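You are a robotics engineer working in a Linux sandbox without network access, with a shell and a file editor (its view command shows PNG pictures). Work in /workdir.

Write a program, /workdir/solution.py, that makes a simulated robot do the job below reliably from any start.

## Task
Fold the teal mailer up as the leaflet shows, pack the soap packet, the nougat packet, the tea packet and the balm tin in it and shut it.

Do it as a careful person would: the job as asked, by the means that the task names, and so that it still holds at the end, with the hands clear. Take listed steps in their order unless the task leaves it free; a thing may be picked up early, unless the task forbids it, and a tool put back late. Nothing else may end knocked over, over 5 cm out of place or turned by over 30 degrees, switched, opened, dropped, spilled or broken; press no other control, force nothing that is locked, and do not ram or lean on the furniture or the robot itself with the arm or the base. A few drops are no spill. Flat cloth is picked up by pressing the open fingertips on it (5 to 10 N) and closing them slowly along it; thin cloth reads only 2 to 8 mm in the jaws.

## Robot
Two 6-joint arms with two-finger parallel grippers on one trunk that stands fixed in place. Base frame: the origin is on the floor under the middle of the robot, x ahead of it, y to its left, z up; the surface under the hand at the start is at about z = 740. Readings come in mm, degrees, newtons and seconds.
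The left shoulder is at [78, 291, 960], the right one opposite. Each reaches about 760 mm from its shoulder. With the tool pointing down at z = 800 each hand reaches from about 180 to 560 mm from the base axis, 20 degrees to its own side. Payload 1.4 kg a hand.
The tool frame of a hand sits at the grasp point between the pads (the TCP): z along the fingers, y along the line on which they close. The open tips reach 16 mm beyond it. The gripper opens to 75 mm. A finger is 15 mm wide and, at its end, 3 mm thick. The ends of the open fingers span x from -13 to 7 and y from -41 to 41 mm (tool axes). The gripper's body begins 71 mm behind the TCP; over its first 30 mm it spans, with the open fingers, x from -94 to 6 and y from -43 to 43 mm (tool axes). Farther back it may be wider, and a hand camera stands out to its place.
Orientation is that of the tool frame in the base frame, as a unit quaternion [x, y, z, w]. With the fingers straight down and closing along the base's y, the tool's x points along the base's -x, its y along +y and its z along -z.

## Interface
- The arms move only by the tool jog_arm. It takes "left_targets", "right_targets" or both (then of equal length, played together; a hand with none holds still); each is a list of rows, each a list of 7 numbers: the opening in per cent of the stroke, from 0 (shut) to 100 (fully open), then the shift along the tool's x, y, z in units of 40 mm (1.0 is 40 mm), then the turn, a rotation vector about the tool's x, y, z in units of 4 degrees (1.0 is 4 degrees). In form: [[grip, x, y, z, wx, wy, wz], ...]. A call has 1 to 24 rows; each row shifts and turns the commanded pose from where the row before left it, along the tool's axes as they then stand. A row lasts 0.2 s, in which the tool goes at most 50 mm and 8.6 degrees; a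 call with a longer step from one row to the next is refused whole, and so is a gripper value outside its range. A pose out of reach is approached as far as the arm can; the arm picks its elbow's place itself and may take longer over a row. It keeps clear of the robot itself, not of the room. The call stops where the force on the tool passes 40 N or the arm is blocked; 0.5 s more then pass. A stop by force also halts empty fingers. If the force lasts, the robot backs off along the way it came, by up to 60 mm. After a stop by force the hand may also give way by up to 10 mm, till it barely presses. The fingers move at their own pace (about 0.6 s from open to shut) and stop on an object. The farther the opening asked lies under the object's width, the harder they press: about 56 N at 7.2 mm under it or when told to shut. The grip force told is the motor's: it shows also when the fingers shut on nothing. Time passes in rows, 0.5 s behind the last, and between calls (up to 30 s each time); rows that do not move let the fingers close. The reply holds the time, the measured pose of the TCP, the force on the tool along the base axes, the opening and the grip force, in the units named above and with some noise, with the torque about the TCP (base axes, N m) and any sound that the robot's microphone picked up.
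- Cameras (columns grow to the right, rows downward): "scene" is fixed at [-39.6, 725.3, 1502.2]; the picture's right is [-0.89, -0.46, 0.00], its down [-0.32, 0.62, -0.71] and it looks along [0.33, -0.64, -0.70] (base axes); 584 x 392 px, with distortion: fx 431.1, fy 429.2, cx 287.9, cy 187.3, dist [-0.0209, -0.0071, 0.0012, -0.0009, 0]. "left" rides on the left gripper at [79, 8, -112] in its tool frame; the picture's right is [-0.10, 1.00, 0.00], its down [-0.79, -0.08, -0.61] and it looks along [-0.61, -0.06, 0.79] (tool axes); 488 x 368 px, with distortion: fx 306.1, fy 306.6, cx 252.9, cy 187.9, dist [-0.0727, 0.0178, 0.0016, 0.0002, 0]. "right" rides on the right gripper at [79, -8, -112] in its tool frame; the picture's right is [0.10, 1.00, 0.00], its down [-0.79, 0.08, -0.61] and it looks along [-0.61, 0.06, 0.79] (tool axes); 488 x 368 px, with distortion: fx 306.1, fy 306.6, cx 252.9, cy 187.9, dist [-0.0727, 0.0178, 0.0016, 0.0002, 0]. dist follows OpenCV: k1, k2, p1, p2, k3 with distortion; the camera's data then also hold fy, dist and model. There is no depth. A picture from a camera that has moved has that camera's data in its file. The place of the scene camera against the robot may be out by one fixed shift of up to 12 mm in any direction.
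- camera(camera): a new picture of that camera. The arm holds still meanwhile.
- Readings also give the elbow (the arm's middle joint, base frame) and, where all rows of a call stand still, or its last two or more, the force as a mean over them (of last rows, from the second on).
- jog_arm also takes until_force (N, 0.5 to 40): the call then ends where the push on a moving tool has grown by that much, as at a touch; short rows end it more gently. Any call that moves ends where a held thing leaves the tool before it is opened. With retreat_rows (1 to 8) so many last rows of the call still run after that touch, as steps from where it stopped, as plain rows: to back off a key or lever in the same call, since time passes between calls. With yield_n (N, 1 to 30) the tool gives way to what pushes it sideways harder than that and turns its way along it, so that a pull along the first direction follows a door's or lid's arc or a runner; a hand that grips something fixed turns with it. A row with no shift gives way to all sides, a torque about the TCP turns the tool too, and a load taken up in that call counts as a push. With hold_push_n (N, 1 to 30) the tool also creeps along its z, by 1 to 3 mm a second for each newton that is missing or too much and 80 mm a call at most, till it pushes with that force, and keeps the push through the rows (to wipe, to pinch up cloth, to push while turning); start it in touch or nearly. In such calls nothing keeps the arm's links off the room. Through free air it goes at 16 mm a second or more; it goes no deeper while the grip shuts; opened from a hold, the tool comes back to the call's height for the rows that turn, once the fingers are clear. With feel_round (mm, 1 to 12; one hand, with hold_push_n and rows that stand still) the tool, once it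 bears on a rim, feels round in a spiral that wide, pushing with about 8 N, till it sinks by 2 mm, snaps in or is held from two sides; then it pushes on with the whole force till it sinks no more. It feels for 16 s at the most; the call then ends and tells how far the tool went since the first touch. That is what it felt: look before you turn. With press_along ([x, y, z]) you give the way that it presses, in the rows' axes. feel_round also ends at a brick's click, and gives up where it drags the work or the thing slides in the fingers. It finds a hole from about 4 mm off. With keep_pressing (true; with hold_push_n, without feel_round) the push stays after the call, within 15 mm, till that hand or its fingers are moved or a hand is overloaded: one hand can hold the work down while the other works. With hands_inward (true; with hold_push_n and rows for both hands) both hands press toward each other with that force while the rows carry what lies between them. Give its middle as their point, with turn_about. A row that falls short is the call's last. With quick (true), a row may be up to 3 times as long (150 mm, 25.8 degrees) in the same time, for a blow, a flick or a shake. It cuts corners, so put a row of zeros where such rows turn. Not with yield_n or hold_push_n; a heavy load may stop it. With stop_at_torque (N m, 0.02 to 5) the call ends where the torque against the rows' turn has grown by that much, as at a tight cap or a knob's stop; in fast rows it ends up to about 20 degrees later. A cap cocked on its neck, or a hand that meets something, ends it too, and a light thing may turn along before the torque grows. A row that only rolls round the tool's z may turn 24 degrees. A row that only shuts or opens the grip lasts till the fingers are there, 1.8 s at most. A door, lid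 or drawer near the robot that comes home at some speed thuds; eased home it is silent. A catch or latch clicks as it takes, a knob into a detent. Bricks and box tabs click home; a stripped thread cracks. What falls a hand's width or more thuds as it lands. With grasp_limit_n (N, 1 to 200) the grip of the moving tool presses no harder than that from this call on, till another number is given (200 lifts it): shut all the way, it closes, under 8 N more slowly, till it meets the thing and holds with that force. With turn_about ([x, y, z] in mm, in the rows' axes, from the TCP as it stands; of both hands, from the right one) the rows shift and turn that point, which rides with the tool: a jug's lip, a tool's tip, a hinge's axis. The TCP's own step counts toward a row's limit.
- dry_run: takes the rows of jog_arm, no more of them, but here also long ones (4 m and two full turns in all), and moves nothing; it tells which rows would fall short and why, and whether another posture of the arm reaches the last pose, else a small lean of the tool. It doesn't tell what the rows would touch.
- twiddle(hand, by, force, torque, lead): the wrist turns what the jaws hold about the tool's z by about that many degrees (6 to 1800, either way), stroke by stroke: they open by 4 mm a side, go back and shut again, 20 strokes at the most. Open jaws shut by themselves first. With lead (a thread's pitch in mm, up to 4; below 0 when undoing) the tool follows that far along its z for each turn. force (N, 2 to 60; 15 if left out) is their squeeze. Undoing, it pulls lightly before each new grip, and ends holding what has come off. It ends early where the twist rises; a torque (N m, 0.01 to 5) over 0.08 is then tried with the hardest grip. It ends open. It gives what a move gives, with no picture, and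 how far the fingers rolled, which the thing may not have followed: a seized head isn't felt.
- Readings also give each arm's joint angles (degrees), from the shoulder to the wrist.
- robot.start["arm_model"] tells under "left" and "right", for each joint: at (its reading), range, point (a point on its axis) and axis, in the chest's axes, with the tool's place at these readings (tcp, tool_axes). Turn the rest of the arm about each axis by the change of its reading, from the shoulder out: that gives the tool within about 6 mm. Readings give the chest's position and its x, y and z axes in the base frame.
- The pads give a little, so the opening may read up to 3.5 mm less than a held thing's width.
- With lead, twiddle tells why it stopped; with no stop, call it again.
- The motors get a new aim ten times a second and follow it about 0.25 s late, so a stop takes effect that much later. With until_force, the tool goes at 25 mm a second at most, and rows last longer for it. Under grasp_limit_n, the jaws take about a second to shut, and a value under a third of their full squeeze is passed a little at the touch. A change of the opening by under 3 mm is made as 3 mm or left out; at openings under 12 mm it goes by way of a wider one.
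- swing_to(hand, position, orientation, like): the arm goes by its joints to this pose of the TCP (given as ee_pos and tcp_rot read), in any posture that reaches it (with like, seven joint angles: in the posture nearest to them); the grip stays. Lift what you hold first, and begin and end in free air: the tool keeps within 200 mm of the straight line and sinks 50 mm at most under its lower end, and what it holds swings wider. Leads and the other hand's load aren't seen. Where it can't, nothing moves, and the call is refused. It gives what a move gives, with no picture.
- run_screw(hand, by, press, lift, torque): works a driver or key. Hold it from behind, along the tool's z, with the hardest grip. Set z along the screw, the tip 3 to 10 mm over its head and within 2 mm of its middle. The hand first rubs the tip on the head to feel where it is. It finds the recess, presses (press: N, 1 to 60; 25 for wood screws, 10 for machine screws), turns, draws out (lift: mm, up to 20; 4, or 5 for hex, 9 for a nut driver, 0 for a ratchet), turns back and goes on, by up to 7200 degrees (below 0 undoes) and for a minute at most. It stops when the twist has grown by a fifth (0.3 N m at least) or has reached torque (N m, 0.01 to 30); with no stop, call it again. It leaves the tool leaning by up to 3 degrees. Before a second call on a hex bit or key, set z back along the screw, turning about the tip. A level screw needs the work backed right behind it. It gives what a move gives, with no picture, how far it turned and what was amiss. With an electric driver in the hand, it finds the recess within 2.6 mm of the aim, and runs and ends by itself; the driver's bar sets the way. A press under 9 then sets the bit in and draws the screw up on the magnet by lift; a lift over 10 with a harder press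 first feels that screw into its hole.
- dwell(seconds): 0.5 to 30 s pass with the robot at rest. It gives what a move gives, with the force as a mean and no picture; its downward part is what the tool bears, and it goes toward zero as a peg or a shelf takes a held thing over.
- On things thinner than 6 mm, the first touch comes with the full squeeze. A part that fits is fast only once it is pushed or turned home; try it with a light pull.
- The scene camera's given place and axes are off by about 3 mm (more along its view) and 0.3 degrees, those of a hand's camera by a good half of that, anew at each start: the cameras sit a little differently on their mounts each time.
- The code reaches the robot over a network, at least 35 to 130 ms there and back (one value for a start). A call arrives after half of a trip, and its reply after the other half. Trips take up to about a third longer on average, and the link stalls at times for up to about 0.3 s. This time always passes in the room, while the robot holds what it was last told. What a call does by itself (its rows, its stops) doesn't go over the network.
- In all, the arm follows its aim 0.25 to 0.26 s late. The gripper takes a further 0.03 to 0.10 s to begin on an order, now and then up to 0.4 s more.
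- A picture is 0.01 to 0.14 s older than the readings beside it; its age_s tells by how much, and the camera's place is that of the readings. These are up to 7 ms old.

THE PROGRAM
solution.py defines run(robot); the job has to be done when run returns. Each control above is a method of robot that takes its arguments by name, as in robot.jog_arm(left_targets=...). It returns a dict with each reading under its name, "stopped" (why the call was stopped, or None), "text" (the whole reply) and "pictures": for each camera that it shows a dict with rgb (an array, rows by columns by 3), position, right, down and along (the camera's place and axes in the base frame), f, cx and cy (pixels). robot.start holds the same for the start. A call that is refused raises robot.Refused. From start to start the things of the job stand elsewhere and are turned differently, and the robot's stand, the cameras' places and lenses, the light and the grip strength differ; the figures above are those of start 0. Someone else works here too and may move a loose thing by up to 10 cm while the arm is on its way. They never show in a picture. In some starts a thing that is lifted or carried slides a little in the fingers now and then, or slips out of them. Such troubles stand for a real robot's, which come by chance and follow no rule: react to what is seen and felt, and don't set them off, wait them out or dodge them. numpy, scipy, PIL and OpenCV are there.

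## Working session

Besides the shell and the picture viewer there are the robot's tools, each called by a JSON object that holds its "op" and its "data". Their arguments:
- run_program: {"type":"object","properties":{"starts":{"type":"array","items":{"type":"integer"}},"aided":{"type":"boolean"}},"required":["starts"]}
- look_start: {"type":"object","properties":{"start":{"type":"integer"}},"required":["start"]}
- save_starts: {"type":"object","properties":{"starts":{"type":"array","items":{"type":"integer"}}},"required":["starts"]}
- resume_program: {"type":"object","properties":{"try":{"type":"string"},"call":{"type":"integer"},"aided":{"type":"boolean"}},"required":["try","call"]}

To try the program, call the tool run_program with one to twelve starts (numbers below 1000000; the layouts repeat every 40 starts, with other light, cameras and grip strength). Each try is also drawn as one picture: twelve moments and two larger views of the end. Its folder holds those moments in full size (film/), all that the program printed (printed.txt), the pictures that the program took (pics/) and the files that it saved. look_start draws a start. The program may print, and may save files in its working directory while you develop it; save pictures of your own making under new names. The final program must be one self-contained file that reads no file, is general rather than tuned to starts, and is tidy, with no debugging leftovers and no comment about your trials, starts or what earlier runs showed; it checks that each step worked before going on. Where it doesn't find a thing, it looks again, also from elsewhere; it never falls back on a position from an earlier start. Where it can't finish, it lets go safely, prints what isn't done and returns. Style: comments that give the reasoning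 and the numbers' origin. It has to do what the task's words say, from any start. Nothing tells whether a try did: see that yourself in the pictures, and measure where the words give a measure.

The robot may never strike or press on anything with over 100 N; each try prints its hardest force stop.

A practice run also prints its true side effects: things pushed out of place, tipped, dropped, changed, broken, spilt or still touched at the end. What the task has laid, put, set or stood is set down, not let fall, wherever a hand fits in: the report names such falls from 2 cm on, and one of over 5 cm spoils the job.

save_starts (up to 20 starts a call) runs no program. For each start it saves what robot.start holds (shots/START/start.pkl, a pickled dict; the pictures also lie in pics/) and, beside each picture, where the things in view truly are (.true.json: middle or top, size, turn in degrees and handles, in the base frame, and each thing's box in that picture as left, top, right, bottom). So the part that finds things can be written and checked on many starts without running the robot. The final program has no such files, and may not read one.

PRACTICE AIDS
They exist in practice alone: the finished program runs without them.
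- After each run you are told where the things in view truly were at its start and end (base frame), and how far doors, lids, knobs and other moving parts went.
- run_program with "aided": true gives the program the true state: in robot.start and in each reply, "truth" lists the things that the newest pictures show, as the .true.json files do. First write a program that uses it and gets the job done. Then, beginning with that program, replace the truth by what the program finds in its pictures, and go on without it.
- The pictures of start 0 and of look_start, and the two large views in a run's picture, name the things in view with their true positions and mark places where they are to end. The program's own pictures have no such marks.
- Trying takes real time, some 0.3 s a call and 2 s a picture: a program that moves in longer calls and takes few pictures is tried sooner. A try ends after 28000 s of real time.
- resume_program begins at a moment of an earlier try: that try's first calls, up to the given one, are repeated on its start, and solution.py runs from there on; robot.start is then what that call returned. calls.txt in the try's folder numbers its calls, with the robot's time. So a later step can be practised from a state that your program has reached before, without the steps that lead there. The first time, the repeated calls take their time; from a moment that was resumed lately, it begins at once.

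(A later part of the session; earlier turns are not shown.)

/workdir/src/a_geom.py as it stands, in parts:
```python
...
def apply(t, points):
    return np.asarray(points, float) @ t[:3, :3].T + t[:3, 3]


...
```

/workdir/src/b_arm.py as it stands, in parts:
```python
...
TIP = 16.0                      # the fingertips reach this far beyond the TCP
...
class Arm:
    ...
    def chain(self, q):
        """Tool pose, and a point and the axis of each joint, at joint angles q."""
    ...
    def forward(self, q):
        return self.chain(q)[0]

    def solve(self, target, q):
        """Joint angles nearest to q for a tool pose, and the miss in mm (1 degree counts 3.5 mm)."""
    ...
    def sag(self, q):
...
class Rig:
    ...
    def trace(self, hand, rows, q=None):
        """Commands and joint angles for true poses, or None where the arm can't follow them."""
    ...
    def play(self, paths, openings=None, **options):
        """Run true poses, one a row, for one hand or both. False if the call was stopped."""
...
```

```bash
cd /workdir; ls; cat src/a_geom.py src/b_arm.py
```

```text
__pycache__
cal0.pkl
cal0.py
cal1.py
cam.py
dev.py
fit0.py
geo0.py
kin.py
last.sh
lib.py
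mont.py
pics
runs
shots
solution.py
src
start0
stiff.py
tr.py
truepose.npy
v
import numpy as np
import cv2
from scipy.optimize import least_squares
from scipy.spatial.transform import Rotation

LEFT, RIGHT = "left", "right"
HANDS = (LEFT, RIGHT)


class Trouble(Exception):
    """A step could not be done, or did not hold."""


# ---------------------------------------------------------------- geometry

def unit(v):
    v = np.asarray(v, float)
    return v / np.linalg.norm(v)


def turn(axis, degrees):
    """Rotation matrix about a unit axis."""
    x, y, z = axis
    k = np.array([[0, -z, y], [z, 0, -x], [-y, x, 0.0]])
    a = np.radians(degrees)
    return np.eye(3) + np.sin(a) * k + (1 - np.cos(a)) * k @ k


def rx(degrees):
    return turn((1, 0, 0), degrees)


def ry(degrees):
    return turn((0, 1, 0), degrees)


def rz(degrees):
    return turn((0, 0, 1), degrees)


def from_rotvec(degrees):
    angle = np.linalg.norm(degrees)
    return turn(np.asarray(degrees) / angle, angle) if angle > 1e-9 else np.eye(3)


def rotvec(rot):
    return np.degrees(cv2.Rodrigues(np.ascontiguousarray(rot))[0].ravel())


def pose(position=(0, 0, 0), rot=np.eye(3)):
    t = np.eye(4)
    t[:3, :3], t[:3, 3] = rot, position
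    return t


def inv(t):
    return pose(-t[:3, :3].T @ t[:3, 3], t[:3, :3].T)


def apply(t, points):
    return np.asarray(points, float) @ t[:3, :3].T + t[:3, 3]


def shifted(t, by):
    return pose(t[:3, 3] + by, t[:3, :3])


def wrap(degrees):
    return (degrees + 180) % 360 - 180


def yaw_of(t):
    return np.degrees(np.arctan2(t[1, 0], t[0, 0]))


def cosd(a):
    return np.cos(np.radians(a))


def sind(a):
    return np.sin(np.radians(a))


def blend(a, b, share):
    """The pose that share of the way from a to b."""
    spin = rotvec(a[:3, :3].T @ b[:3, :3])
    return pose(a[:3, 3] + share * (b[:3, 3] - a[:3, 3]), a[:3, :3] @ from_rotvec(spin * share))


def apart(a, b):
    """Distance (mm) and angle (degrees) between two poses."""
    return np.linalg.norm(a[:3, 3] - b[:3, 3]), np.linalg.norm(rotvec(a[:3, :3].T @ b[:3, :3]))


def hand_down(heading, lean=0.0, toward=0.0):
    """Tool axes with the fingers down and the gripper's back (its -x) facing `heading`;
    then the fingertips are swung by `lean` degrees to the direction `toward`."""
    return turn((sind(toward), -cosd(toward), 0), lean) @ rz(heading) @ np.diag([-1.0, 1, -1])
# -------------------------------------------------------------------- arms

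JOINTS = [0, 1, 3, 4, 5, 6]     # the third of the seven listed joints is a fixed dummy
TIP = 16.0                      # the fingertips reach this far beyond the TCP
STROKE = 75.0
# Degrees by which each joint yields per N m of gravity load without its motor
# noticing, and rough link masses (kg) for that load; both fitted to camera measurements.
SAG = np.array([0.0, 0.06, 0.12, 0.7, 0.5, 0.0])
MASSES = (1.2, 1.0, 0.45, 0.4, 0.9)


class Arm:
    """Kinematics of one arm, with the joint offsets that separate its readings from the truth."""

    def __init__(self, start, hand):
        model = start["arm_model"][hand]
        chest = np.array(start["chest position"], float)
        self.hand = hand
        self.side = 1 if hand == LEFT else -1
        self.rest = np.array(model["at"], float)[JOINTS]
        self.low, self.high = np.array(model["range"], float)[JOINTS].T
        self.points = np.array(model["point"], float)[JOINTS] + chest
        self.axes = np.array([unit(a) for a in np.array(model["axis"])[JOINTS]])
        tool = Rotation.from_matrix(np.array(model["tool_axes"]).T).as_matrix()
        self.tool = pose(np.array(model["tcp"]) + chest, tool)
        self.offsets = np.zeros(6)
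        self.mount = np.eye(4)      # error of the camera's seat on the hand

    def chain(self, q):
        """Tool pose, and a point and the axis of each joint, at joint angles q."""
        rot, shift = np.eye(3), np.zeros(3)
        points, axes = np.empty((6, 3)), np.empty((6, 3))
        for i in range(6):
            points[i], axes[i] = rot @ self.points[i] + shift, rot @ self.axes[i]
            rot = rot @ turn(self.axes[i], q[i] - self.rest[i])
            shift = points[i] - rot @ self.points[i]
        return pose(shift, rot) @ self.tool, points, axes

    def forward(self, q):
        return self.chain(q)[0]

    def solve(self, target, q):
        """Joint angles nearest to q for a tool pose, and the miss in mm (1 degree counts 3.5 mm)."""
        q = np.array(q, float)
        for _ in range(40):
            tool, points, axes = self.chain(q)
            spin = np.radians(rotvec(target[:3, :3] @ tool[:3, :3].T))
            miss = np.r_[target[:3, 3] - tool[:3, 3], 200 * spin]
            if np.linalg.norm(miss) < 0.05:
                break
            jac = np.vstack([np.cross(axes, tool[:3, 3] - points).T, 200 * axes.T])
            step = np.degrees(np.linalg.solve(jac.T @ jac + 25 * np.eye(6), jac.T @ miss))
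            q = np.clip(q + step * min(1, 20 / np.abs(step).max()), self.low, self.high)
        return q, np.linalg.norm(miss)

    def sag(self, q):
        tool, points, axes = self.chain(q)
        centres = [(points[1] + points[2]) / 2, (points[2] + points[3]) / 2, points[3], points[4],
                   apply(tool, (-40, 0, -110))]
        torque = np.zeros(6)
        for centre, mass, carried_by in zip(centres, MASSES, (2, 3, 3, 4, 6)):
            moment = np.cross(centre - points[:carried_by], (0, 0, -9.81e-3 * mass))
            torque[:carried_by] += (moment * axes[:carried_by]).sum(1)
        return SAG * torque

    def error(self, q):
        """The rigid motion that takes the pose read at q to the true one."""
        return self.forward(q + self.offsets + self.sag(q)) @ inv(self.forward(q))

    def command_for(self, target, q):
        """The pose to ask for so that the tool truly comes to `target`; its joints; the miss."""
        bias = self.offsets + self.sag(q)
        true_q, miss = self.solve(target, q + bias)
        q = true_q - self.offsets - self.sag(true_q - bias)
        return self.forward(q), q, miss

    def margin(self, q):
        """Degrees left to the nearest joint limit. The elbow is straight at 14, not at its limit."""
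        return min((q - self.low).min(), (self.high - q).min(), q[2] - 24)


class Rig:
    """The robot's controls in terms of true tool poses."""

    def __init__(self, robot):
        self.robot = robot
        self.reading = robot.start
        self.arms = {h: Arm(robot.start, h) for h in HANDS}
        self.command = {h: self.read_pose(h) for h in HANDS}
        self.opening = {h: self.reading[h + "_opening"] for h in HANDS}
        self.aim = {h: self.where(h) for h in HANDS}

    def read_pose(self, hand):
        rot = Rotation.from_quat(self.reading[hand + "_tcp_rot"]).as_matrix()
        return pose(self.reading[hand + "_ee_pos"], rot)

    def joints(self, hand):
        return np.array(self.reading[hand + "_joint angles"], float)[JOINTS]

    def where(self, hand):
        return self.arms[hand].error(self.joints(hand)) @ self.read_pose(hand)

    def force(self, hand):
        return np.array(self.reading[hand + "_force"], float)

    def gap(self, hand):
        return self.reading[hand + "_opening"]

    @staticmethod
    def steps(first, waypoints, pace=40.0, spin=7.5):
        """One pose a row along straight legs; a row may take 50 mm and 8.6 degrees at the most."""
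        rows = []
        for point in waypoints:
            distance, angle = apart(first, point)
            count = max(1, int(np.ceil(max(distance / pace, angle / spin) - 1e-6)))
            rows += [blend(first, point, (i + 1) / count) for i in range(count)]
            first = point
        return rows

    def trace(self, hand, rows, q=None):
        """Commands and joint angles for true poses, or None where the arm can't follow them."""
        arm = self.arms[hand]
        q = self.joints(hand) if q is None else q
        commands, angles = [], []
        for row in rows:
            command, q, miss = arm.command_for(row, q)
            if miss > 0.5 or arm.margin(q) < 0.5:
                return None
            commands.append(command)
            angles.append(q)
        return commands, angles

    def play(self, paths, openings=None, **options):
        """Run true poses, one a row, for one hand or both. False if the call was stopped."""
        count = max(len(p) for p in paths.values())
        plan = {}
        for hand, path in paths.items():
            path = list(path) + [path[-1]] * (count - len(path))
            traced = self.trace(hand, path)
            if traced is None:
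                raise Trouble(f"the {hand} arm can't reach where it has to go")
            gaps = list(np.atleast_1d((openings or {}).get(hand, self.opening[hand])))
            plan[hand] = path, traced[0], gaps + [gaps[-1]] * (count - len(gaps))
        for first in range(0, count, 24):
            targets = {}
            for hand, (path, commands, gaps) in plan.items():
                rows = []
                for i in range(first, min(first + 24, count)):
                    step = inv(self.command[hand]) @ commands[i]
                    grip = float(np.clip(100 * gaps[i] / STROKE, 0, 100))
                    rows.append([grip, *(step[:3, 3] / 40).tolist(), *(rotvec(step[:3, :3]) / 4).tolist()])
                    self.command[hand], self.aim[hand], self.opening[hand] = commands[i], path[i], gaps[i]
                targets[hand + "_targets"] = rows
            self.reading = self.robot.jog_arm(**targets, **options)
            if self.reading["stopped"] or "out of reach" in self.reading["text"]:
                for hand in plan:
                    self.command[hand], self.aim[hand] = self.read_pose(hand), self.where(hand)
                return False
        return True

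    def move(self, hand, *waypoints, pace=40.0, spin=7.5, opening=None, **options):
        rows = self.steps(self.aim[hand], waypoints, pace, spin)
        return self.play({hand: rows}, None if opening is None else {hand: opening}, **options)

    def move_both(self, waypoints, pace=40.0, spin=7.5, openings=None):
        return self.play({h: self.steps(self.aim[h], w, pace, spin) for h, w in waypoints.items()}, openings)

    def grip(self, hand, opening, **options):
        return self.play({hand: [self.aim[hand]]}, {hand: opening}, **options)

    def picture(self, camera):
        data = self.robot.camera(camera=camera)["pictures"][camera]
        view = View(data, camera)
        if camera in HANDS:
            view.q, view.tool = self.joints(camera), self.read_pose(camera)
            view.seat = inv(view.tool) @ view.place
            view.place = self.where(camera) @ view.seat @ self.arms[camera].mount
        return view
```

```bash
cd /workdir; cat src/c_view.py src/d_blank.py dev.py; cat solution.py
```

```text
# ----------------------------------------------------------------- pictures

class View:
    """A picture with its camera's model."""

    def __init__(self, data, name):
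        self.name = name
        self.rgb = np.asarray(data["rgb"])
        axes = np.array([data["right"], data["down"], data["along"]], float).T
        self.place = pose(data["position"], Rotation.from_matrix(axes).as_matrix())
        self.focal = np.array([data["f"], data.get("fy", data["f"])], float)
        self.centre = np.array([data["cx"], data["cy"]], float)
        self.dist = np.array(data.get("dist", np.zeros(5)), float)
        r, g, b = cv2.split(cv2.GaussianBlur(self.rgb.astype(np.float32), (0, 0), 0.7))
        # Teal has much less red than green and blue, wood much more, and the grey robot
        # lies between; the 30 keeps the grain of dark pixels from counting as colour.
        self.cool = ((g + b) / 2 - r) / (r + g + b + 30)
        self.teal = self.cool > 0.07
        self.warm = (self.cool < -0.08) & (r > 70)

    def project(self, points, place=None):
        place = self.place if place is None else place
        local = (np.asarray(points, float) - place[:3, 3]) @ place[:3, :3]
        depth = np.maximum(local[..., 2], 1e-3)
        x, y = local[..., 0] / depth, local[..., 1] / depth
        k1, k2, p1, p2, k3 = self.dist
        r2 = np.minimum(x * x + y * y, 1.5)     # beyond the picture the polynomial folds back
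        radial = 1 + r2 * (k1 + r2 * (k2 + r2 * k3))
        flat = np.stack([x * radial + 2 * p1 * x * y + p2 * (r2 + 2 * x * x),
                         y * radial + p1 * (r2 + 2 * y * y) + 2 * p2 * x * y], -1)
        return np.clip(flat * self.focal + self.centre, -1e4, 1e4)

    def on_level(self, pixels, z):
        """Where the rays through these pixels meet the level plane at height z."""
        matrix = np.array([[self.focal[0], 0, self.centre[0]], [0, self.focal[1], self.centre[1]], [0, 0, 1]])
        flat = cv2.undistortPoints(np.asarray(pixels, float).reshape(-1, 1, 2), matrix, self.dist).reshape(-1, 2)
        rays = np.c_[flat, np.ones(len(flat))] @ self.place[:3, :3].T
        return self.place[:3, 3] + rays * ((z - self.place[2, 3]) / rays[:, 2])[:, None]

    @staticmethod
    def sample(image, pixels):
        pixels = np.asarray(pixels, np.float32)
        grid = pixels.reshape(-1, pixels.shape[-2], 2)
        values = cv2.remap(image.astype(np.float32), grid[..., 0], grid[..., 1], cv2.INTER_LINEAR)
        return values.reshape(pixels.shape[:-1] + image.shape[2:])
# ------------------------------------------------------------ the flat blank
# Box frame: origin on the table under the middle of the floor panel, x along the
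# long side, y toward the lid, z up. All sizes were measured on the blank, in mm.

TABLE = 740.0
CARD = 3.0
HALF_OUTLINE = [
    (0, -104.5), (7, -107.5), (10.5, -114.6), (95, -114.6), (95, -112.8), (122, -110.6), (146.5, -97.6),
    (146.5, -60), (146.5, -57.9), (156.3, -57.9), (163, -54), (218.8, -50.9), (218.8, 50.9), (163, 54),
    (156.3, 57.9), (146.5, 57.9), (146.5, 60), (146.5, 97.6), (122, 110.4), (95, 112.3), (95, 114.6), (87, 117),
    (99.5, 120.8), (112, 130), (125.5, 147.6), (135, 164.2), (135, 200.4), (87.2, 216.6), (87.2, 224.3),
    (81.9, 224.3), (81.9, 256), (78.6, 266.4), (72, 272.6), (62, 275.8), (0, 275.8)]
OUTLINE = np.array(HALF_OUTLINE + [(-x, y) for x, y in HALF_OUTLINE[-2:0:-1]], float)


def edge_points(polygon, spacing=4.0, shortest=8.0):
    """Points along an anticlockwise polygon's sides, with their outward normals."""
    points, normals = [], []
    for a, b in zip(polygon, np.roll(polygon, -1, 0)):
        length = np.linalg.norm(b - a)
        if length >= shortest:
            count = max(1, int(length / spacing))
            points += [a + (b - a) * (i + 0.5) / count for i in range(count)]
            normals += [np.array([b[1] - a[1], a[0] - b[0]]) / length] * count
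    return np.array(points), np.array(normals)


def match_outline(view, place, reach):
    """Pair the blank's outline, seen from `place` (box frame), with the teal-to-wood edges within
    `reach` pixels. Gives the model points, the pixels found and the edges' normals there."""
    flat, normal = edge_points(OUTLINE)
    # An edge that faces the camera shows the card's dark side, which ends on the table.
    facing = ((place[:2, 3] - flat) * normal).sum(1) > 0
    points = np.c_[flat, np.where(facing, 0, CARD)]
    pixels = view.project(points, place)
    along = view.project(points + np.c_[-normal[:, 1], normal[:, 0], 0 * facing], place) - pixels
    across = np.c_[along[:, 1], -along[:, 0]] / (np.linalg.norm(along, axis=1)[:, None] + 1e-9)
    outward = view.project(points + np.c_[normal, 0 * facing], place) - pixels
    across *= np.sign((outward * across).sum(1))[:, None]
    offsets = np.arange(-reach - 3, reach + 3.1, 0.5)
    lines = pixels[:, None] + across[:, None] * offsets[None, :, None]
    teal, warm, red = (view.sample(image, lines) for image in (view.teal, view.warm, view.rgb[..., 0]))
    rise = (red[:, 7:-5] - red[:, 5:-7]).clip(0) * (teal[:, :-12] > 0.5) * (warm[:, 12:] > 0.5)
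    offsets = offsets[6:-6]
    score = rise / (1 + (offsets / reach) ** 2)
    weight = rise ** 2 * (np.abs(np.arange(len(offsets)) - score.argmax(1)[:, None]) <= 3)
    found = pixels + across * ((weight * offsets).sum(1) / (weight.sum(1) + 1e-9))[:, None]
    good = score.max(1) > 3
    return points[good], found[good], across[good]


def edge_misses(view, place, matches):
    points, pixels, normals = matches
    return ((view.project(points, place) - pixels) * normals).sum(1)


def fit_camera(view, guess, reaches=(45, 45, 30, 30, 20, 12, 8, 5, 3, 3)):
    """The camera's pose over the flat blank, from its outline. An uncalibrated hand camera is
    mostly turned (up to 6 degrees, 35 pixels), so its position is held while the search is wide."""
    place = guess
    for reach in reaches:
        matches = match_outline(view, place, reach)
        if len(matches[0]) < 30:
            return None

        def moved(x, place=place):
            return pose(place[:3, 3] + x[:3], from_rotvec(x[3:] / 3.5) @ place[:3, :3])

        def misses(x):
            trial = moved(x)
            drift = (trial[:3, 3] - guess[:3, 3]) * (0.1 if reach > 10 else 0.02)
            return np.r_[edge_misses(view, trial, matches), drift]

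        place = moved(least_squares(misses, np.zeros(6), loss="cauchy", f_scale=max(0.5, reach / 8)).x)
    if np.median(np.abs(edge_misses(view, place, matches))) > 0.6:
        return None
    return place, matches


def calibrate(rig, sightings, box):
    """Fit both arms' joint offsets, the cameras' seats and the blank's pose to hand pictures of it.
    The priors are the stated errors: a degree at the shoulder, up to three at the wrist, 2 mm at a seat."""
    spread = np.tile(np.r_[0.8, 1.0, 1.5, 2.0, 2.0, 3.0, 1.2, 1.2, 2.0, 0.2, 0.2, 0.2], 2)
    notes = []
    for view, place, matches in sightings:
        # How firmly the picture fixes each way of moving the camera; edges are good to about half a
        # pixel but err together, and the arm's play adds about 1 mm and 0.25 degrees that no model has.
        base = edge_misses(view, place, matches)
        jac = np.array([edge_misses(view, place @ pose(d[:3], from_rotvec(d[3:])), matches) - base
                        for d in np.eye(6) * 0.01]).T / 0.01
        covariance = np.linalg.inv(jac.T @ jac / 1.5 ** 2 + 1e-4 * np.eye(6))
        covariance += np.diag([1.0] * 3 + [0.2] * 3) ** 2
        arm = rig.arms[view.name]
        notes.append((view, place, np.linalg.cholesky(np.linalg.inv(covariance)).T, view.q + arm.sag(view.q),
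                      inv(arm.forward(view.q)) @ view.tool @ view.seat))

    def unpack(x):
        parts = {h: (p[:6], pose(p[6:9], from_rotvec(p[9:]))) for h, p in zip(HANDS, x[:24].reshape(2, 12))}
        return parts, pose(box[:3, 3] + [x[24], x[25], 0], rz(x[26]) @ box[:3, :3])

    def misses(x):
        parts, trial = unpack(x)
        rows = [x[:24] / spread, x[24:] / (15, 15, 3)]
        for view, place, weight, q, seat in notes:
            offsets, mount = parts[view.name]
            slip = inv(trial @ place) @ rig.arms[view.name].forward(q + offsets) @ seat @ mount
            rows.append(weight @ np.r_[slip[:3, 3], rotvec(slip[:3, :3])])
        return np.concatenate(rows)

    fit = least_squares(misses, np.zeros(27), loss="soft_l1", f_scale=2.0)
    parts, box = unpack(fit.x)
    for hand, (offsets, mount) in parts.items():
        rig.arms[hand].offsets, rig.arms[hand].mount = offsets, mount
    for hand in HANDS:
        arm = rig.arms[hand]
        rig.aim[hand] = arm.error(rig.joints(hand)) @ rig.command[hand]
    return box, np.sqrt(np.mean(fit.fun[27:] ** 2))
"""dev harness: loads src/*.py into one namespace, logs, checkpoints"""
import glob,pickle,os,time,traceback
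for _f in sorted(glob.glob('/workdir/src/*.py')): exec(compile(open(_f).read(),_f,'exec'))
np.set_printoptions(precision=1,suppress=True,linewidth=200)
def log(*a):
    with open('log.txt','a') as f: print(*a,file=f)
SHORT={'front wall':'F','back wall':'B','lid':'lid','tuck flap':'T','left front ear':'lfe','right front ear':'rfe','left back ear':'lbe','right back ear':'rbe','left outer wall':'lo','left wall top':'lt','left inner wall':'li','right outer wall':'ro','right wall top':'rt','right inner wall':'ri','left lid wing':'lw','right lid wing':'rw'}
class Spy:
    def __init__(s,robot,n=0):
        s.robot=robot;s.Refused=robot.Refused;s.start=dict(robot.start);s.n=n;s.truth={};s.see(robot.start);s.t=0
    def see(s,r):
        s.truth={t['name']:t for t in r.get('truth',[])}
    def __getattr__(s,name):
        def call(**kw):
            r=getattr(s.robot,name)(**kw);s.n+=1;s.see(r);s.t=r.get('time',s.t)
            if r.get('stopped'): log('   #%d stopped: %s'%(s.n,r['stopped']))
            for l in r['text'].split('\n'):
                if any(w in l for w in('sound','short','heard','click','thud','microphone')): log('   #%d'%s.n,l[:200])
            return r
        return call
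    def angles(s): return {v:s.truth['teal mailer '+k]['now'] for k,v in SHORT.items() if 'teal mailer '+k in s.truth}
    def state(s,only=None):
        m=s.truth.get('teal mailer');a=s.angles()
        return ('#%d '%s.n)+(f"box {m['centre'][0]:.0f},{m['centre'][1]:.0f},{m['centre'][2]:.0f} y{m['yaw']:.0f} t{m['tilt']} " if m else '')+' '.join(f'{k}={v:.0f}' for k,v in a.items() if (abs(v)>=2 if only is None else k in only))
    def box(s):
        m=s.truth['teal mailer'];return pose([*m['centre'][:2],740],rz(m['yaw']))
def save(name,rig,**kw):
    d={k:v for k,v in rig.__dict__.items() if k!='robot'}
    pickle.dump(dict(rig=d,n=rig.robot.n,**kw),open(f'ck_{name}.pkl','wb'));log(f'== checkpoint {name} at call {rig.robot.n}')
def load(robot,run,name):
    d=pickle.load(open(glob.glob(f'/workdir/runs/{run}*/ck_{name}.pkl')[0],'rb'))
    rig=Rig.__new__(Rig);rig.__dict__.update(d['rig']);rig.robot=Spy(robot,d['n']);return rig,d
def tipT(B,p,R): return B@pose(np.array(p,float)-R@[0,0,TIP],R)
def tip(rig,h,B): return apply(inv(B)@rig.where(h),[0,0,TIP])
def shot(rig,*cams):
    for c in cams or ['scene']: rig.picture(c)
def relocate(rig,h,B):
    v=rig.picture(h);f=fit_camera(v,inv(B)@v.place,(30,20,12,8,5,3,3))
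    Bn=v.place@inv(f[0]);p=apply(inv(Bn)@rig.where(h),[0,0,TIP]);w=apply(Bn,[p[0],p[1],0])
    R=rz(yaw_of(Bn));return pose([*(w-R@[p[0],p[1],0])[:2],740],R)
def ptT(B,p,R,pt): return B@pose(np.array(p,float)-R@np.array(pt,float),R)
def ptat(rig,h,B,pt): return apply(inv(B)@rig.where(h),pt)
def leanof(rig,h,B):
    z=(inv(B)@rig.where(h))[:3,2];return np.degrees([np.arctan2(z[0],-z[2]),np.arctan2(z[1],-z[2])])
import sys; sys.path.insert(0,'/workdir')
from dev import *
def run(robot):
    t=time.time()
    rig,d=load(robot,'012','a');B=d['B'];spy=rig.robot
    L,R=HANDS;recs=[]
    rig.move(L,tipT(B,[-60,-128,60],hand_down(0,20,90)),pose([280,250,850],hand_down(-30)))
    rng=np.random.default_rng(0)
    for p,Rr in [([70,20,0],hand_down(135,25,180)),([40,-60,0],hand_down(60,0,180)),([120,0,0],hand_down(180,0,180))]:
        rig.move(R,shifted(rig.aim[R],[0,0,0]) if 0 else pose([*rig.aim[R][:2,3],790],rig.aim[R][:3,:3]),tipT(B,[p[0],p[1],12],Rr));rig.move(R,tipT(B,[p[0],p[1],-5],Rr),pace=4)
        for k in range(10):
            z=-rng.uniform(15,45);o=rng.uniform(-1,1,2)*(-z)*.7
            rig.play({R:rig.steps(rig.aim[R],[tipT(B,[p[0]+o[0],p[1]+o[1],z],Rr)],20)+[tipT(B,[p[0]+o[0],p[1]+o[1],z],Rr)]*2})
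            a=rig.arms[R];q=rig.joints(R);qc,_=a.solve(rig.command[R],q);T,P,A=a.chain(q)
            tau=np.cross(A,T[:3,3]-P)@rig.force(R)/1000+A@np.array(rig.reading['right_wrist_torque'])
            recs.append((q,q-qc,tau,rig.force(R),tip(rig,R,B)))
    pickle.dump(recs,open('k.pkl','wb'))
    np.set_printoptions(precision=2)
    D=np.array([r[1] for r in recs]);Tq=np.array([r[2] for r in recs])
    for j in range(6):
        k=np.polyfit(np.radians(D[:,j]),Tq[:,j],1);log(j,k,'range',np.ptp(D[:,j]),'res',np.std(Tq[:,j]-np.polyval(k,np.radians(D[:,j]))))
    for r in recs[:10]: log(*r[1:])
    log(time.time()-t)
```

```bash
cd /workdir; ls v | head -50; ls start0/pics; cat shots/15/pics/*.true.json 2>/dev/null | head -c 5000; ls shots/15 shots/15/pics
```

```text
a.png
m0.png
m1.png
s0.png
000_left.json
000_left.png
000_right.json
000_right.png
000_scene.json
000_scene.png
{"time_s": 0.0, "things": [{"name": "teal mailer", "centre": [333.0, -41.0, 741.0], "size": [196.0, 113.0, 3.0], "yaw": -85.0, "tilt": 0, "foot_top_z": [740.0, 743.0], "box": [2, 6, 218, 154]}, {"name": "soap packet", "centre": [413.0, 387.0, 751.0], "size": [58.0, 40.0, 22.0], "yaw": -46.0, "tilt": 0, "foot_top_z": [740.0, 762.0], "box": [464, 75, 513, 140]}, {"name": "teal mailer inside", "top": [337.0, -41.0, 743.0], "size": [152.0, 86.0], "yaw": -85.0}, {"name": "nougat packet", "centre": [245.0, 243.0, 750.0], "size": [72.0, 30.0, 20.0], "yaw": 126.0, "tilt": 0, "foot_top_z": [740.0, 760.0], "box": [363, -12, 377, -7]}, {"name": "tea packet", "centre": [601.0, -251.0, 751.0], "size": [60.0, 44.0, 22.0], "yaw": -11.0, "tilt": 0, "foot_top_z": [740.0, 762.0], "box": [40, 251, 74, 281]}, {"name": "balm tin", "centre": [394.0, -432.0, 751.0], "size": [45.0, 45.0, 22.0], "yaw": 116.0, "tilt": 0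, "foot_top_z": [740.0, 762.0]}, {"name": "teal mailer left wall top", "centre": [319.0, 118.0, 741.0], "moves": "turns", "axis": [1.0, 0.09, 0.0], "pivot": [319.0, 115.0, 741.0], "now": 0.0, "shut_open": [90.0, 0.0], "box": [242, -8, 272, 101]}, {"name": "teal mailer left outer wall", "centre": [322.0, 86.0, 741.0], "moves": "turns", "axis": [1.0, 0.09, 0.0], "pivot": [324.0, 57.0, 741.0], "now": -0.0, "shut_open": [90.0, 0.0], "box": [180, -11, 268, 116]}, {"name": "teal mailer left inner wall", "centre": [316.0, 150.0, 741.0], "handles": [[314.0, 171.0, 741.0]], "moves": "turns", "axis": [1.0, 0.09, 0.0], "pivot": [318.0, 121.0, 741.0], "now": 0.0, "shut_open": [90.0, 0.0], "box": [249, -14, 325, 101]}, {"name": "teal mailer left front ear", "centre": [239.0, 71.0, 741.0], "handles": [[241.0, 91.0, 741.0]], "moves": "turns", "axis": [1.0, 0.09, 0.0], "pivot": [239.0, 46.0, 741.0], "now": -0.0, "shut_open": [90.0, 0.0], "box": [170, -14, 229, 5]}, {"name": "teal mailer left back ear", "centre": [406.0, 86.0, 741.0], "handles": [[401.0, 105.0, 741.0]], "moves": "turns", "axis": [1.0, 0.09, 0.0], "pivot": [411.0, 61.0, 741.0], "now": 0.0, "shut_open": [90.0, 0.0], "box": [215, 108, 266, 157]}, {"name": "teal mailer right front ear", "centre": [260.0, -168.0, 741.0], "handles": [[266.0, -187.0, 741.0]], "moves": "turns", "axis": [-1.0, -0.09, 0.0], "pivot": [256.0, -143.0, 741.0], "now": -0.0, "shut_open": [90.0, 0.0], "box": [-4, 47, 5, 63]}, {"name": "teal mailer right outer wall", "centre": [345.0, -168.0, 741.0], "moves": "turns", "axis": [-1.0, -0.09, 0.0], "pivot": [342.0, -139.0, 741.0], "now": -0.0, "shut_open": [90.0, 0.0], "box": [-7, 60, 68, 164]}, {"name": "teal mailer right wall top", "centre": [348.0, -200.0, 741.0], "moves": "turns", "axis": [-1.0, -0.09, 0.0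], "pivot": [347.0, -197.0, 741.0], "now": 0.0, "shut_open": [90.0, 0.0], "box": [-7, 120, 27, 163]}, {"name": "teal mailer right inner wall", "centre": [350.0, -232.0, 741.0], "handles": [[352.0, -253.0, 741.0]], "moves": "turns", "axis": [-1.0, -0.09, 0.0], "pivot": [348.0, -203.0, 741.0], "now": 0.0, "shut_open": [90.0, 0.0], "box": [-7, 128, 22, 168]}, {"name": "teal mailer front wall", "centre": [248.0, -49.0, 741.0], "moves": "turns", "axis": [-0.09, 1.0, 0.0], "pivot": [277.0, -46.0, 741.0], "now": 0.0, "shut_open": [90.0, 0.0], "box": [-4, -13, 179, 63]}]}{"time_s": 0.0, "things": [{"name": "teal mailer", "centre": [333.0, -41.0, 741.0], "size": [196.0, 113.0, 3.0], "yaw": -85.0, "tilt": 0, "foot_top_z": [740.0, 743.0], "box": [264, 37, 444, 143]}, {"name": "soap packet", "centre": [413.0, 387.0, 751.0], "size": [58.0, 40.0, 22.0], "yaw": -46.0, "tilt": 0, "foot_top_z": [740.0, 762.0]}, {"name": "teal mailer inside", "top": [337.0, -41.0, 743.0], "size": [152.0, 86.0], "yaw": -85.0}, {"name": "nougat packet", "centre": [245.0, 243.0, 750.0], "size": [72.0, 30.0, 20.0], "yaw": 126.0, "tilt": 0, "foot_top_z": [740.0, 760.0]}, {"name": "tea packet", "centre": [601.0, -251.0, 751.0], "size": [60.0, 44.0, 22.0], "yaw": -11.0, "tilt": 0, "foot_top_z": [740.0, 762.0], "box": [171, 233, 203, 270]}, {"name": "balm tin", "centre": [394.0, -432.0, 751.0], "size": [45.0, 45.0, 22.0], "yaw": 116.0, "tilt": 0, "foot_top_z": [740.0, 762.0], "box": [5, 116, 52, 156]}, {"name": "teal mailer left wall top", "centre": [319.0, 118.0, 741.0], "moves": "turns", "axis": [1.0, 0.09, 0.0], "pivot": [319.0, 115.0, 741.0], "now": 0.0, "shut_open": [90.0, 0.0], "box": [457, 42, 498, 131]}, {"name": "teal mailer left outer wall", "centre": [322.0, 86.0, 741.0], "moves": "turns", "axis": [1.0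, 0.09, 0.0], "pivot": [324.0, 57.0, 741.0], "now": -0.0, "shut_open": [90.0, 0.0], "box": [414, 37, 495, 136]}, {"name": "teal mailer left inner wall", "centre": [316.0, 150.0, 741.0], "handles": [[314.0, 171.0, 741.0]], "moves": "turns", "axis": [1.0, 0.09, 0.0], "pivot": [318.0, 121.0, 741.0], "now": 0.0, "shut_open": [90.0, 0.0], "box": [461, 42, 512, 131]}, {"name": "teal mailer left front ear", "centre": [239.0, 71.0, 741.0], "handles": [[241.0, 91.0, 741.0]], "moves": "turns", shots/15:
pics
start.pkl

shots/15/pics:
000_left.json
000_left.png
000_left.true.json
000_right.json
000_right.png
000_right.true.json
000_scene.json
000_scene.png
000_scene.true.json
```

View /workdir/start0/pics/000_scene.png

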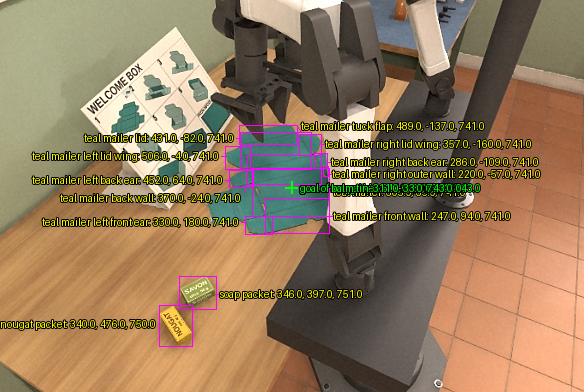

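```bash
cd /workdir; python - <<'E'
import re
s=open('src/b_arm.py').read()
s=s.replace('''MASSES = (1.2, 1.0, 0.45, 0.4, 0.9)
''','''MASSES = (1.2, 1.0, 0.45, 0.4, 0.9)
# The motors hold their aim like springs (N m per radian, from force against lag).
STIFFNESS = np.array([80.0, 80.0, 80.0, 11.0, 10.0, 10.0])
''')
s=s.replace('''    def command_for(self, target, q):
        """The pose to ask for so that the tool truly comes to `target`; its joints; the miss."""
        bias = self.offsets + self.sag(q)
        true_q, miss = self.solve(target, q + bias)
        q = true_q - self.offsets - self.sag(true_q - bias)
        return self.forward(q), q, miss
''','''    def give(self, q, push):
        """Degrees by which the joints lag their aim while the fingertips exert the force `push`."""
        tool, points, axes = self.chain(q)
        torque = np.cross(axes, apply(tool, (0, 0, TIP)) - points) @ push / 1000
        return np.degrees(torque / STIFFNESS)

    def command_for(self, target, q, push=None):
        """The pose to ask for so that the tool truly comes to `target` and pushes there with the
        force `push`; the joint angles asked; the miss."""
        bias = self.offsets + self.sag(q)
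        true_q, miss = self.solve(target, q + bias)
        q = true_q - self.offsets - self.sag(true_q - bias)
        if push is not None:
            q = q + self.give(q, push)
        return self.forward(q), q, miss
''')
s=s.replace('''    def trace(self, hand, rows, q=None):''','''    def trace(self, hand, rows, q=None, pushes=None):''')
s=s.replace('''        for row in rows:
            command, q, miss = arm.command_for(row, q)
''','''        for i, row in enumerate(rows):
            command, q, miss = arm.command_for(row, q, None if pushes is None else pushes[min(i, len(pushes) - 1)])
''')
s=s.replace("def play(self, paths, openings=None, **options):","def play(self, paths, openings=None, pushes=None, **options):")
s=s.replace("traced = self.trace(hand, path)","traced = self.trace(hand, path, pushes=(pushes or {}).get(hand))")
open('src/b_arm.py','w').write(s)
E
cat runs/012*/log.txt | tail -30; cat runs/013*/log.txt | tail; ls runs; cat mont.py last.sh; ls runs/013*
```

```text
   #43 stopped: stopped in row 4 (right hand): the force on the tool passed its limit at 40 N (the readings are from after the stop); the commanded pose is now the measured one
[-195.2  -84.4   -0.1] [ 196.5 -102.3    0.2] #44 box 355,-42,742 y-92 t0 
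[-2.7 -3.4 14.7] #47 box 371,-41,741 y-91 t0 
   seen [368.5 -39.1] -91.1 #49 box 371,-41,741 y-91 t0 
== checkpoint a at call 49
[ -58.  -127.2    2.9] [ 69.2  34.1 118.9  19.4 106.7 -20.5]
[ -58.7 -119.     2.6] [-5.2  1.2  5.3] #51 box 371,-41,741 y-91 t0 
5 [ -60.6 -108.3    4. ] [-2.2  4.1  1.7] #53 box 375,-39,741 y-93 t0 
10 [ -60.5 -104.2    6.4] [-1.5  3.5  1. ] #54 box 375,-39,741 y-93 t0 
20 [-61.4 -98.8  11.4] [ 0.4  0.1 -0.4] #55 box 375,-39,741 y-93 t0 
30 [-62.1 -95.6  18.3] [ 1.1 -3.7 -2.6] #56 box 375,-39,741 y-93 t0 
45 [-60.1 -88.4  29.7] [-0.3  0.5  0.2] #58 box 375,-39,741 y-93 t0 
60 [-60.4 -78.   38.5] [-2.   1.8  0.8] #59 box 375,-39,741 y-93 t0 
75 [-60.4 -68.7  43.5] [-2.4  2.9  0.6] #60 box 375,-39,741 y-93 t0 
90 [-60.5 -57.1  44.9] [-5.   3.6  0.7] #61 box 375,-39,741 y-93 t0 
90 [-60.  -56.5  47. ] [-1.2  1.5  0.3] #63 box 375,-39,741 y-93 t0 
  back [-60.7 -97.9  24.3] #64 box 375,-39,741 y-93 t0 
  3s #65 box 375,-39,741 y-93 t0 
110 [-60.1 -40.3  43.9] [-1.   1.9 -0.1] #66 box 375,-39,741 y-93 t0 
  back [-59.7 -97.9  25.3] #67 box 375,-39,741 y-93 t0 
  3s #68 box 375,-39,741 y-93 t0 
130 [-61.7 -27.2  31.7] [-1.3  2.1  0.5] #69 box 375,-39,741 y-93 t0 
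  back [-60.2 -98.3  25.4] #70 box 375,-39,741 y-93 t0 
  3s #71 box 375,-39,741 y-93 t0 
150 [-61.2 -16.   19.6] [ 1.4 -1.1 -0.6] #72 box 375,-39,741 y-93 t0 
  back [-60.9 -98.5  24.9] #73 box 375,-39,741 y-93 t0 
  3s #74 box 375,-39,741 y-93 t0 
96.35601162910461
  off #69 box 372,-40,741 y-92 t0 
60 25 [ -39.4 -123.7    3.5] [0.1 0.4 5. ]
[ -40.5 -120.5    3.3] [-5.6  1.8  6.1] #72 box 372,-40,741 y-92 t0 
0 [ -42.  -109.4    4.3] [-1.8  1.2  2.2] #73 box 373,-39,741 y-92 t0 
3 [ -41.9 -109.4    4.5] [-1.2  1.1  1.3] #74 box 373,-39,741 y-92 t0 
6 [ -41.9 -109.5    4.6] [-3.   2.2  1.2] #75 box 373,-39,741 y-92 t0 
10 [ -42.2 -109.6    5.1] [-0.7  0.2  0.1] #76 box 373,-39,741 y-92 t0 
15 [ -41.8 -106.5    9.9] [-0.1 -0.3 -1.7] #77 box 373,-39,741 y-92 t0 
  off #78 box 373,-39,741 y-92 t0 
47.12225914001465
002_start1
003_start1
004_start11
004_start8
005_start8
006_start8
007_start15
008_start15
009_start15
010_start15
011_start15
012_start15
013_start15
014_start15
015_start15
import sys,glob,cv2,numpy as np,os
# mont.py out cols scale files...
out,cols,sc=sys.argv[1],int(sys.argv[2]),float(sys.argv[3])
fs=sys.argv[4:]
ims=[]
for f in fs:
    im=cv2.imread(f); im=cv2.resize(im,None,fx=sc,fy=sc,interpolation=cv2.INTER_CUBIC if sc>1 else cv2.INTER_AREA)
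    cv2.putText(im,os.path.basename(f)[:-4],(3,14),0,.5,(0,0,0),3);cv2.putText(im,os.path.basename(f)[:-4],(3,14),0,.5,(0,255,255),1);ims.append(im)
h=max(i.shape[0] for i in ims);w=max(i.shape[1] for i in ims)
rows=(len(ims)+cols-1)//cols
M=np.zeros((rows*h,cols*w,3),np.uint8)
for k,i in enumerate(ims): M[k//cols*h:k//cols*h+i.shape[0],k%cols*w:k%cols*w+i.shape[1]]=i
cv2.imwrite(out,M)
ls -d /workdir/runs/*|tail -1
calls.txt
film
film.png
log.txt
pics
printed.txt
solution.py
```

```bash
cd /workdir; cat runs/014*/solution.py; tail -22 runs/014*/log.txt
```

```text
import sys; sys.path.insert(0,'/workdir')
from dev import *
def run(robot):
    t=time.time()
    rig,d=load(robot,'012','a');B=d['B'];spy=rig.robot
    L,R=HANDS
    rig.move(R,tipT(B,[70,20,-42],hand_down(135,25,180)),pace=15);log(rig.force(R))
    X=-30
    for op,lean,push in [(60,8,30)]:
        pt=[0,-op/2,TIP]
        P=lambda y,z,l=lean:ptT(B,[X,y,z],hand_down(0,l,90),pt)
        rig.move(L,P(-124,12),opening=op);rig.move(L,P(-124,-3),pace=4);log(op,lean,ptat(rig,L,B,pt),rig.force(L))
        for p in (10,20,30):
            rig.move(L,P(-114.6+p,-6,lean+p/6),pace=5);log(ptat(rig,L,B,pt),rig.force(L),leanof(rig,L,B),spy.state('F'))
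        for z in [0,4,8,12,16,20,25]:
            rig.move(L,P(-114.6+push,z,lean+5),pace=2);log(z,ptat(rig,L,B,pt),rig.force(L),leanof(rig,L,B),spy.truth['teal mailer front wall']['now'],spy.state())
        shot(rig,L)
    if spy.angles().get('F',0)>4:
      op=60;pt=[0,-op/2,TIP]
      for a in [60,90,110,130,150]:
        rig.move(L,*[ptT(B,[X,-56.4-44*cosd(b),44*sind(b)],hand_down(0,max(0,b-100)*.5,90),pt) for b in range(40,a+1,10)],pace=8);log(a,ptat(rig,L,B,pt),rig.force(L),spy.state())
        rig.move(L,*[ptT(B,[X,-56.4-48*cosd(b),48*sind(b)],hand_down(0,0,90),pt) for b in range(a,19,-10)],pace=12);log('  back',ptat(rig,L,B,pt),spy.state())
        spy.dwell(seconds=2);log('  2s',spy.state())
      shot(rig,L)
    log(time.time()-t)
[-5.2 -7.7 26.7]
60 8 [ -30.5 -123.6    1.7] [-0.6  1.1  5. ]
[ -31.  -121.5    1.3] [-3.6 -1.6  5.1] [-0.   6.6] #53 box 371,-40,741 y-91 t0 F=0
[ -30.9 -120.5    1. ] [-8.7  3.6  7. ] [-0.3  6.6] #54 box 371,-40,741 y-91 t0 F=0
[ -31.6 -113.4    1.2] [-6.6  1.5  6.8] [-0.3  7.4] #55 box 371,-40,741 y-91 t0 F=0
0 [ -32.4 -110.1    1.8] [-7.   0.8  5.4] [-0.4  8.1] 0.0 #56 box 371,-40,741 y-91 t0 
4 [ -32.4 -110.1    2.1] [-3.8 -0.9  2.6] [-0.5  8.2] 0.0 #57 box 371,-40,741 y-91 t0 
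8 [ -35.1 -107.     2.6] [-2.9  0.8 -0.2] [-0.8  8.3] 0.0 #58 box 373,-39,741 y-92 t0 
12 [ -35.4 -106.8    3.2] [-3.5  0.3 -0.8] [-0.8  8.4] 0.5 #59 box 374,-39,741 y-92 t0 
16 [-34.4 -92.5  11.4] [ 0.   0.4 -0.9] [-0.7 11.4] 1.3 #60 box 374,-39,741 y-93 t0 
20 [-30.4 -88.9  15.8] [ 0.6  0.3 -1.8] [-0.1 12.1] 1.3 #61 box 374,-38,741 y-93 t0 
25 [-28.8 -87.8  21.2] [ 0.3 -1.5 -0.4] [ 0.3 12.3] 1.3 #62 box 374,-38,741 y-93 t0 
21.990882873535156
```

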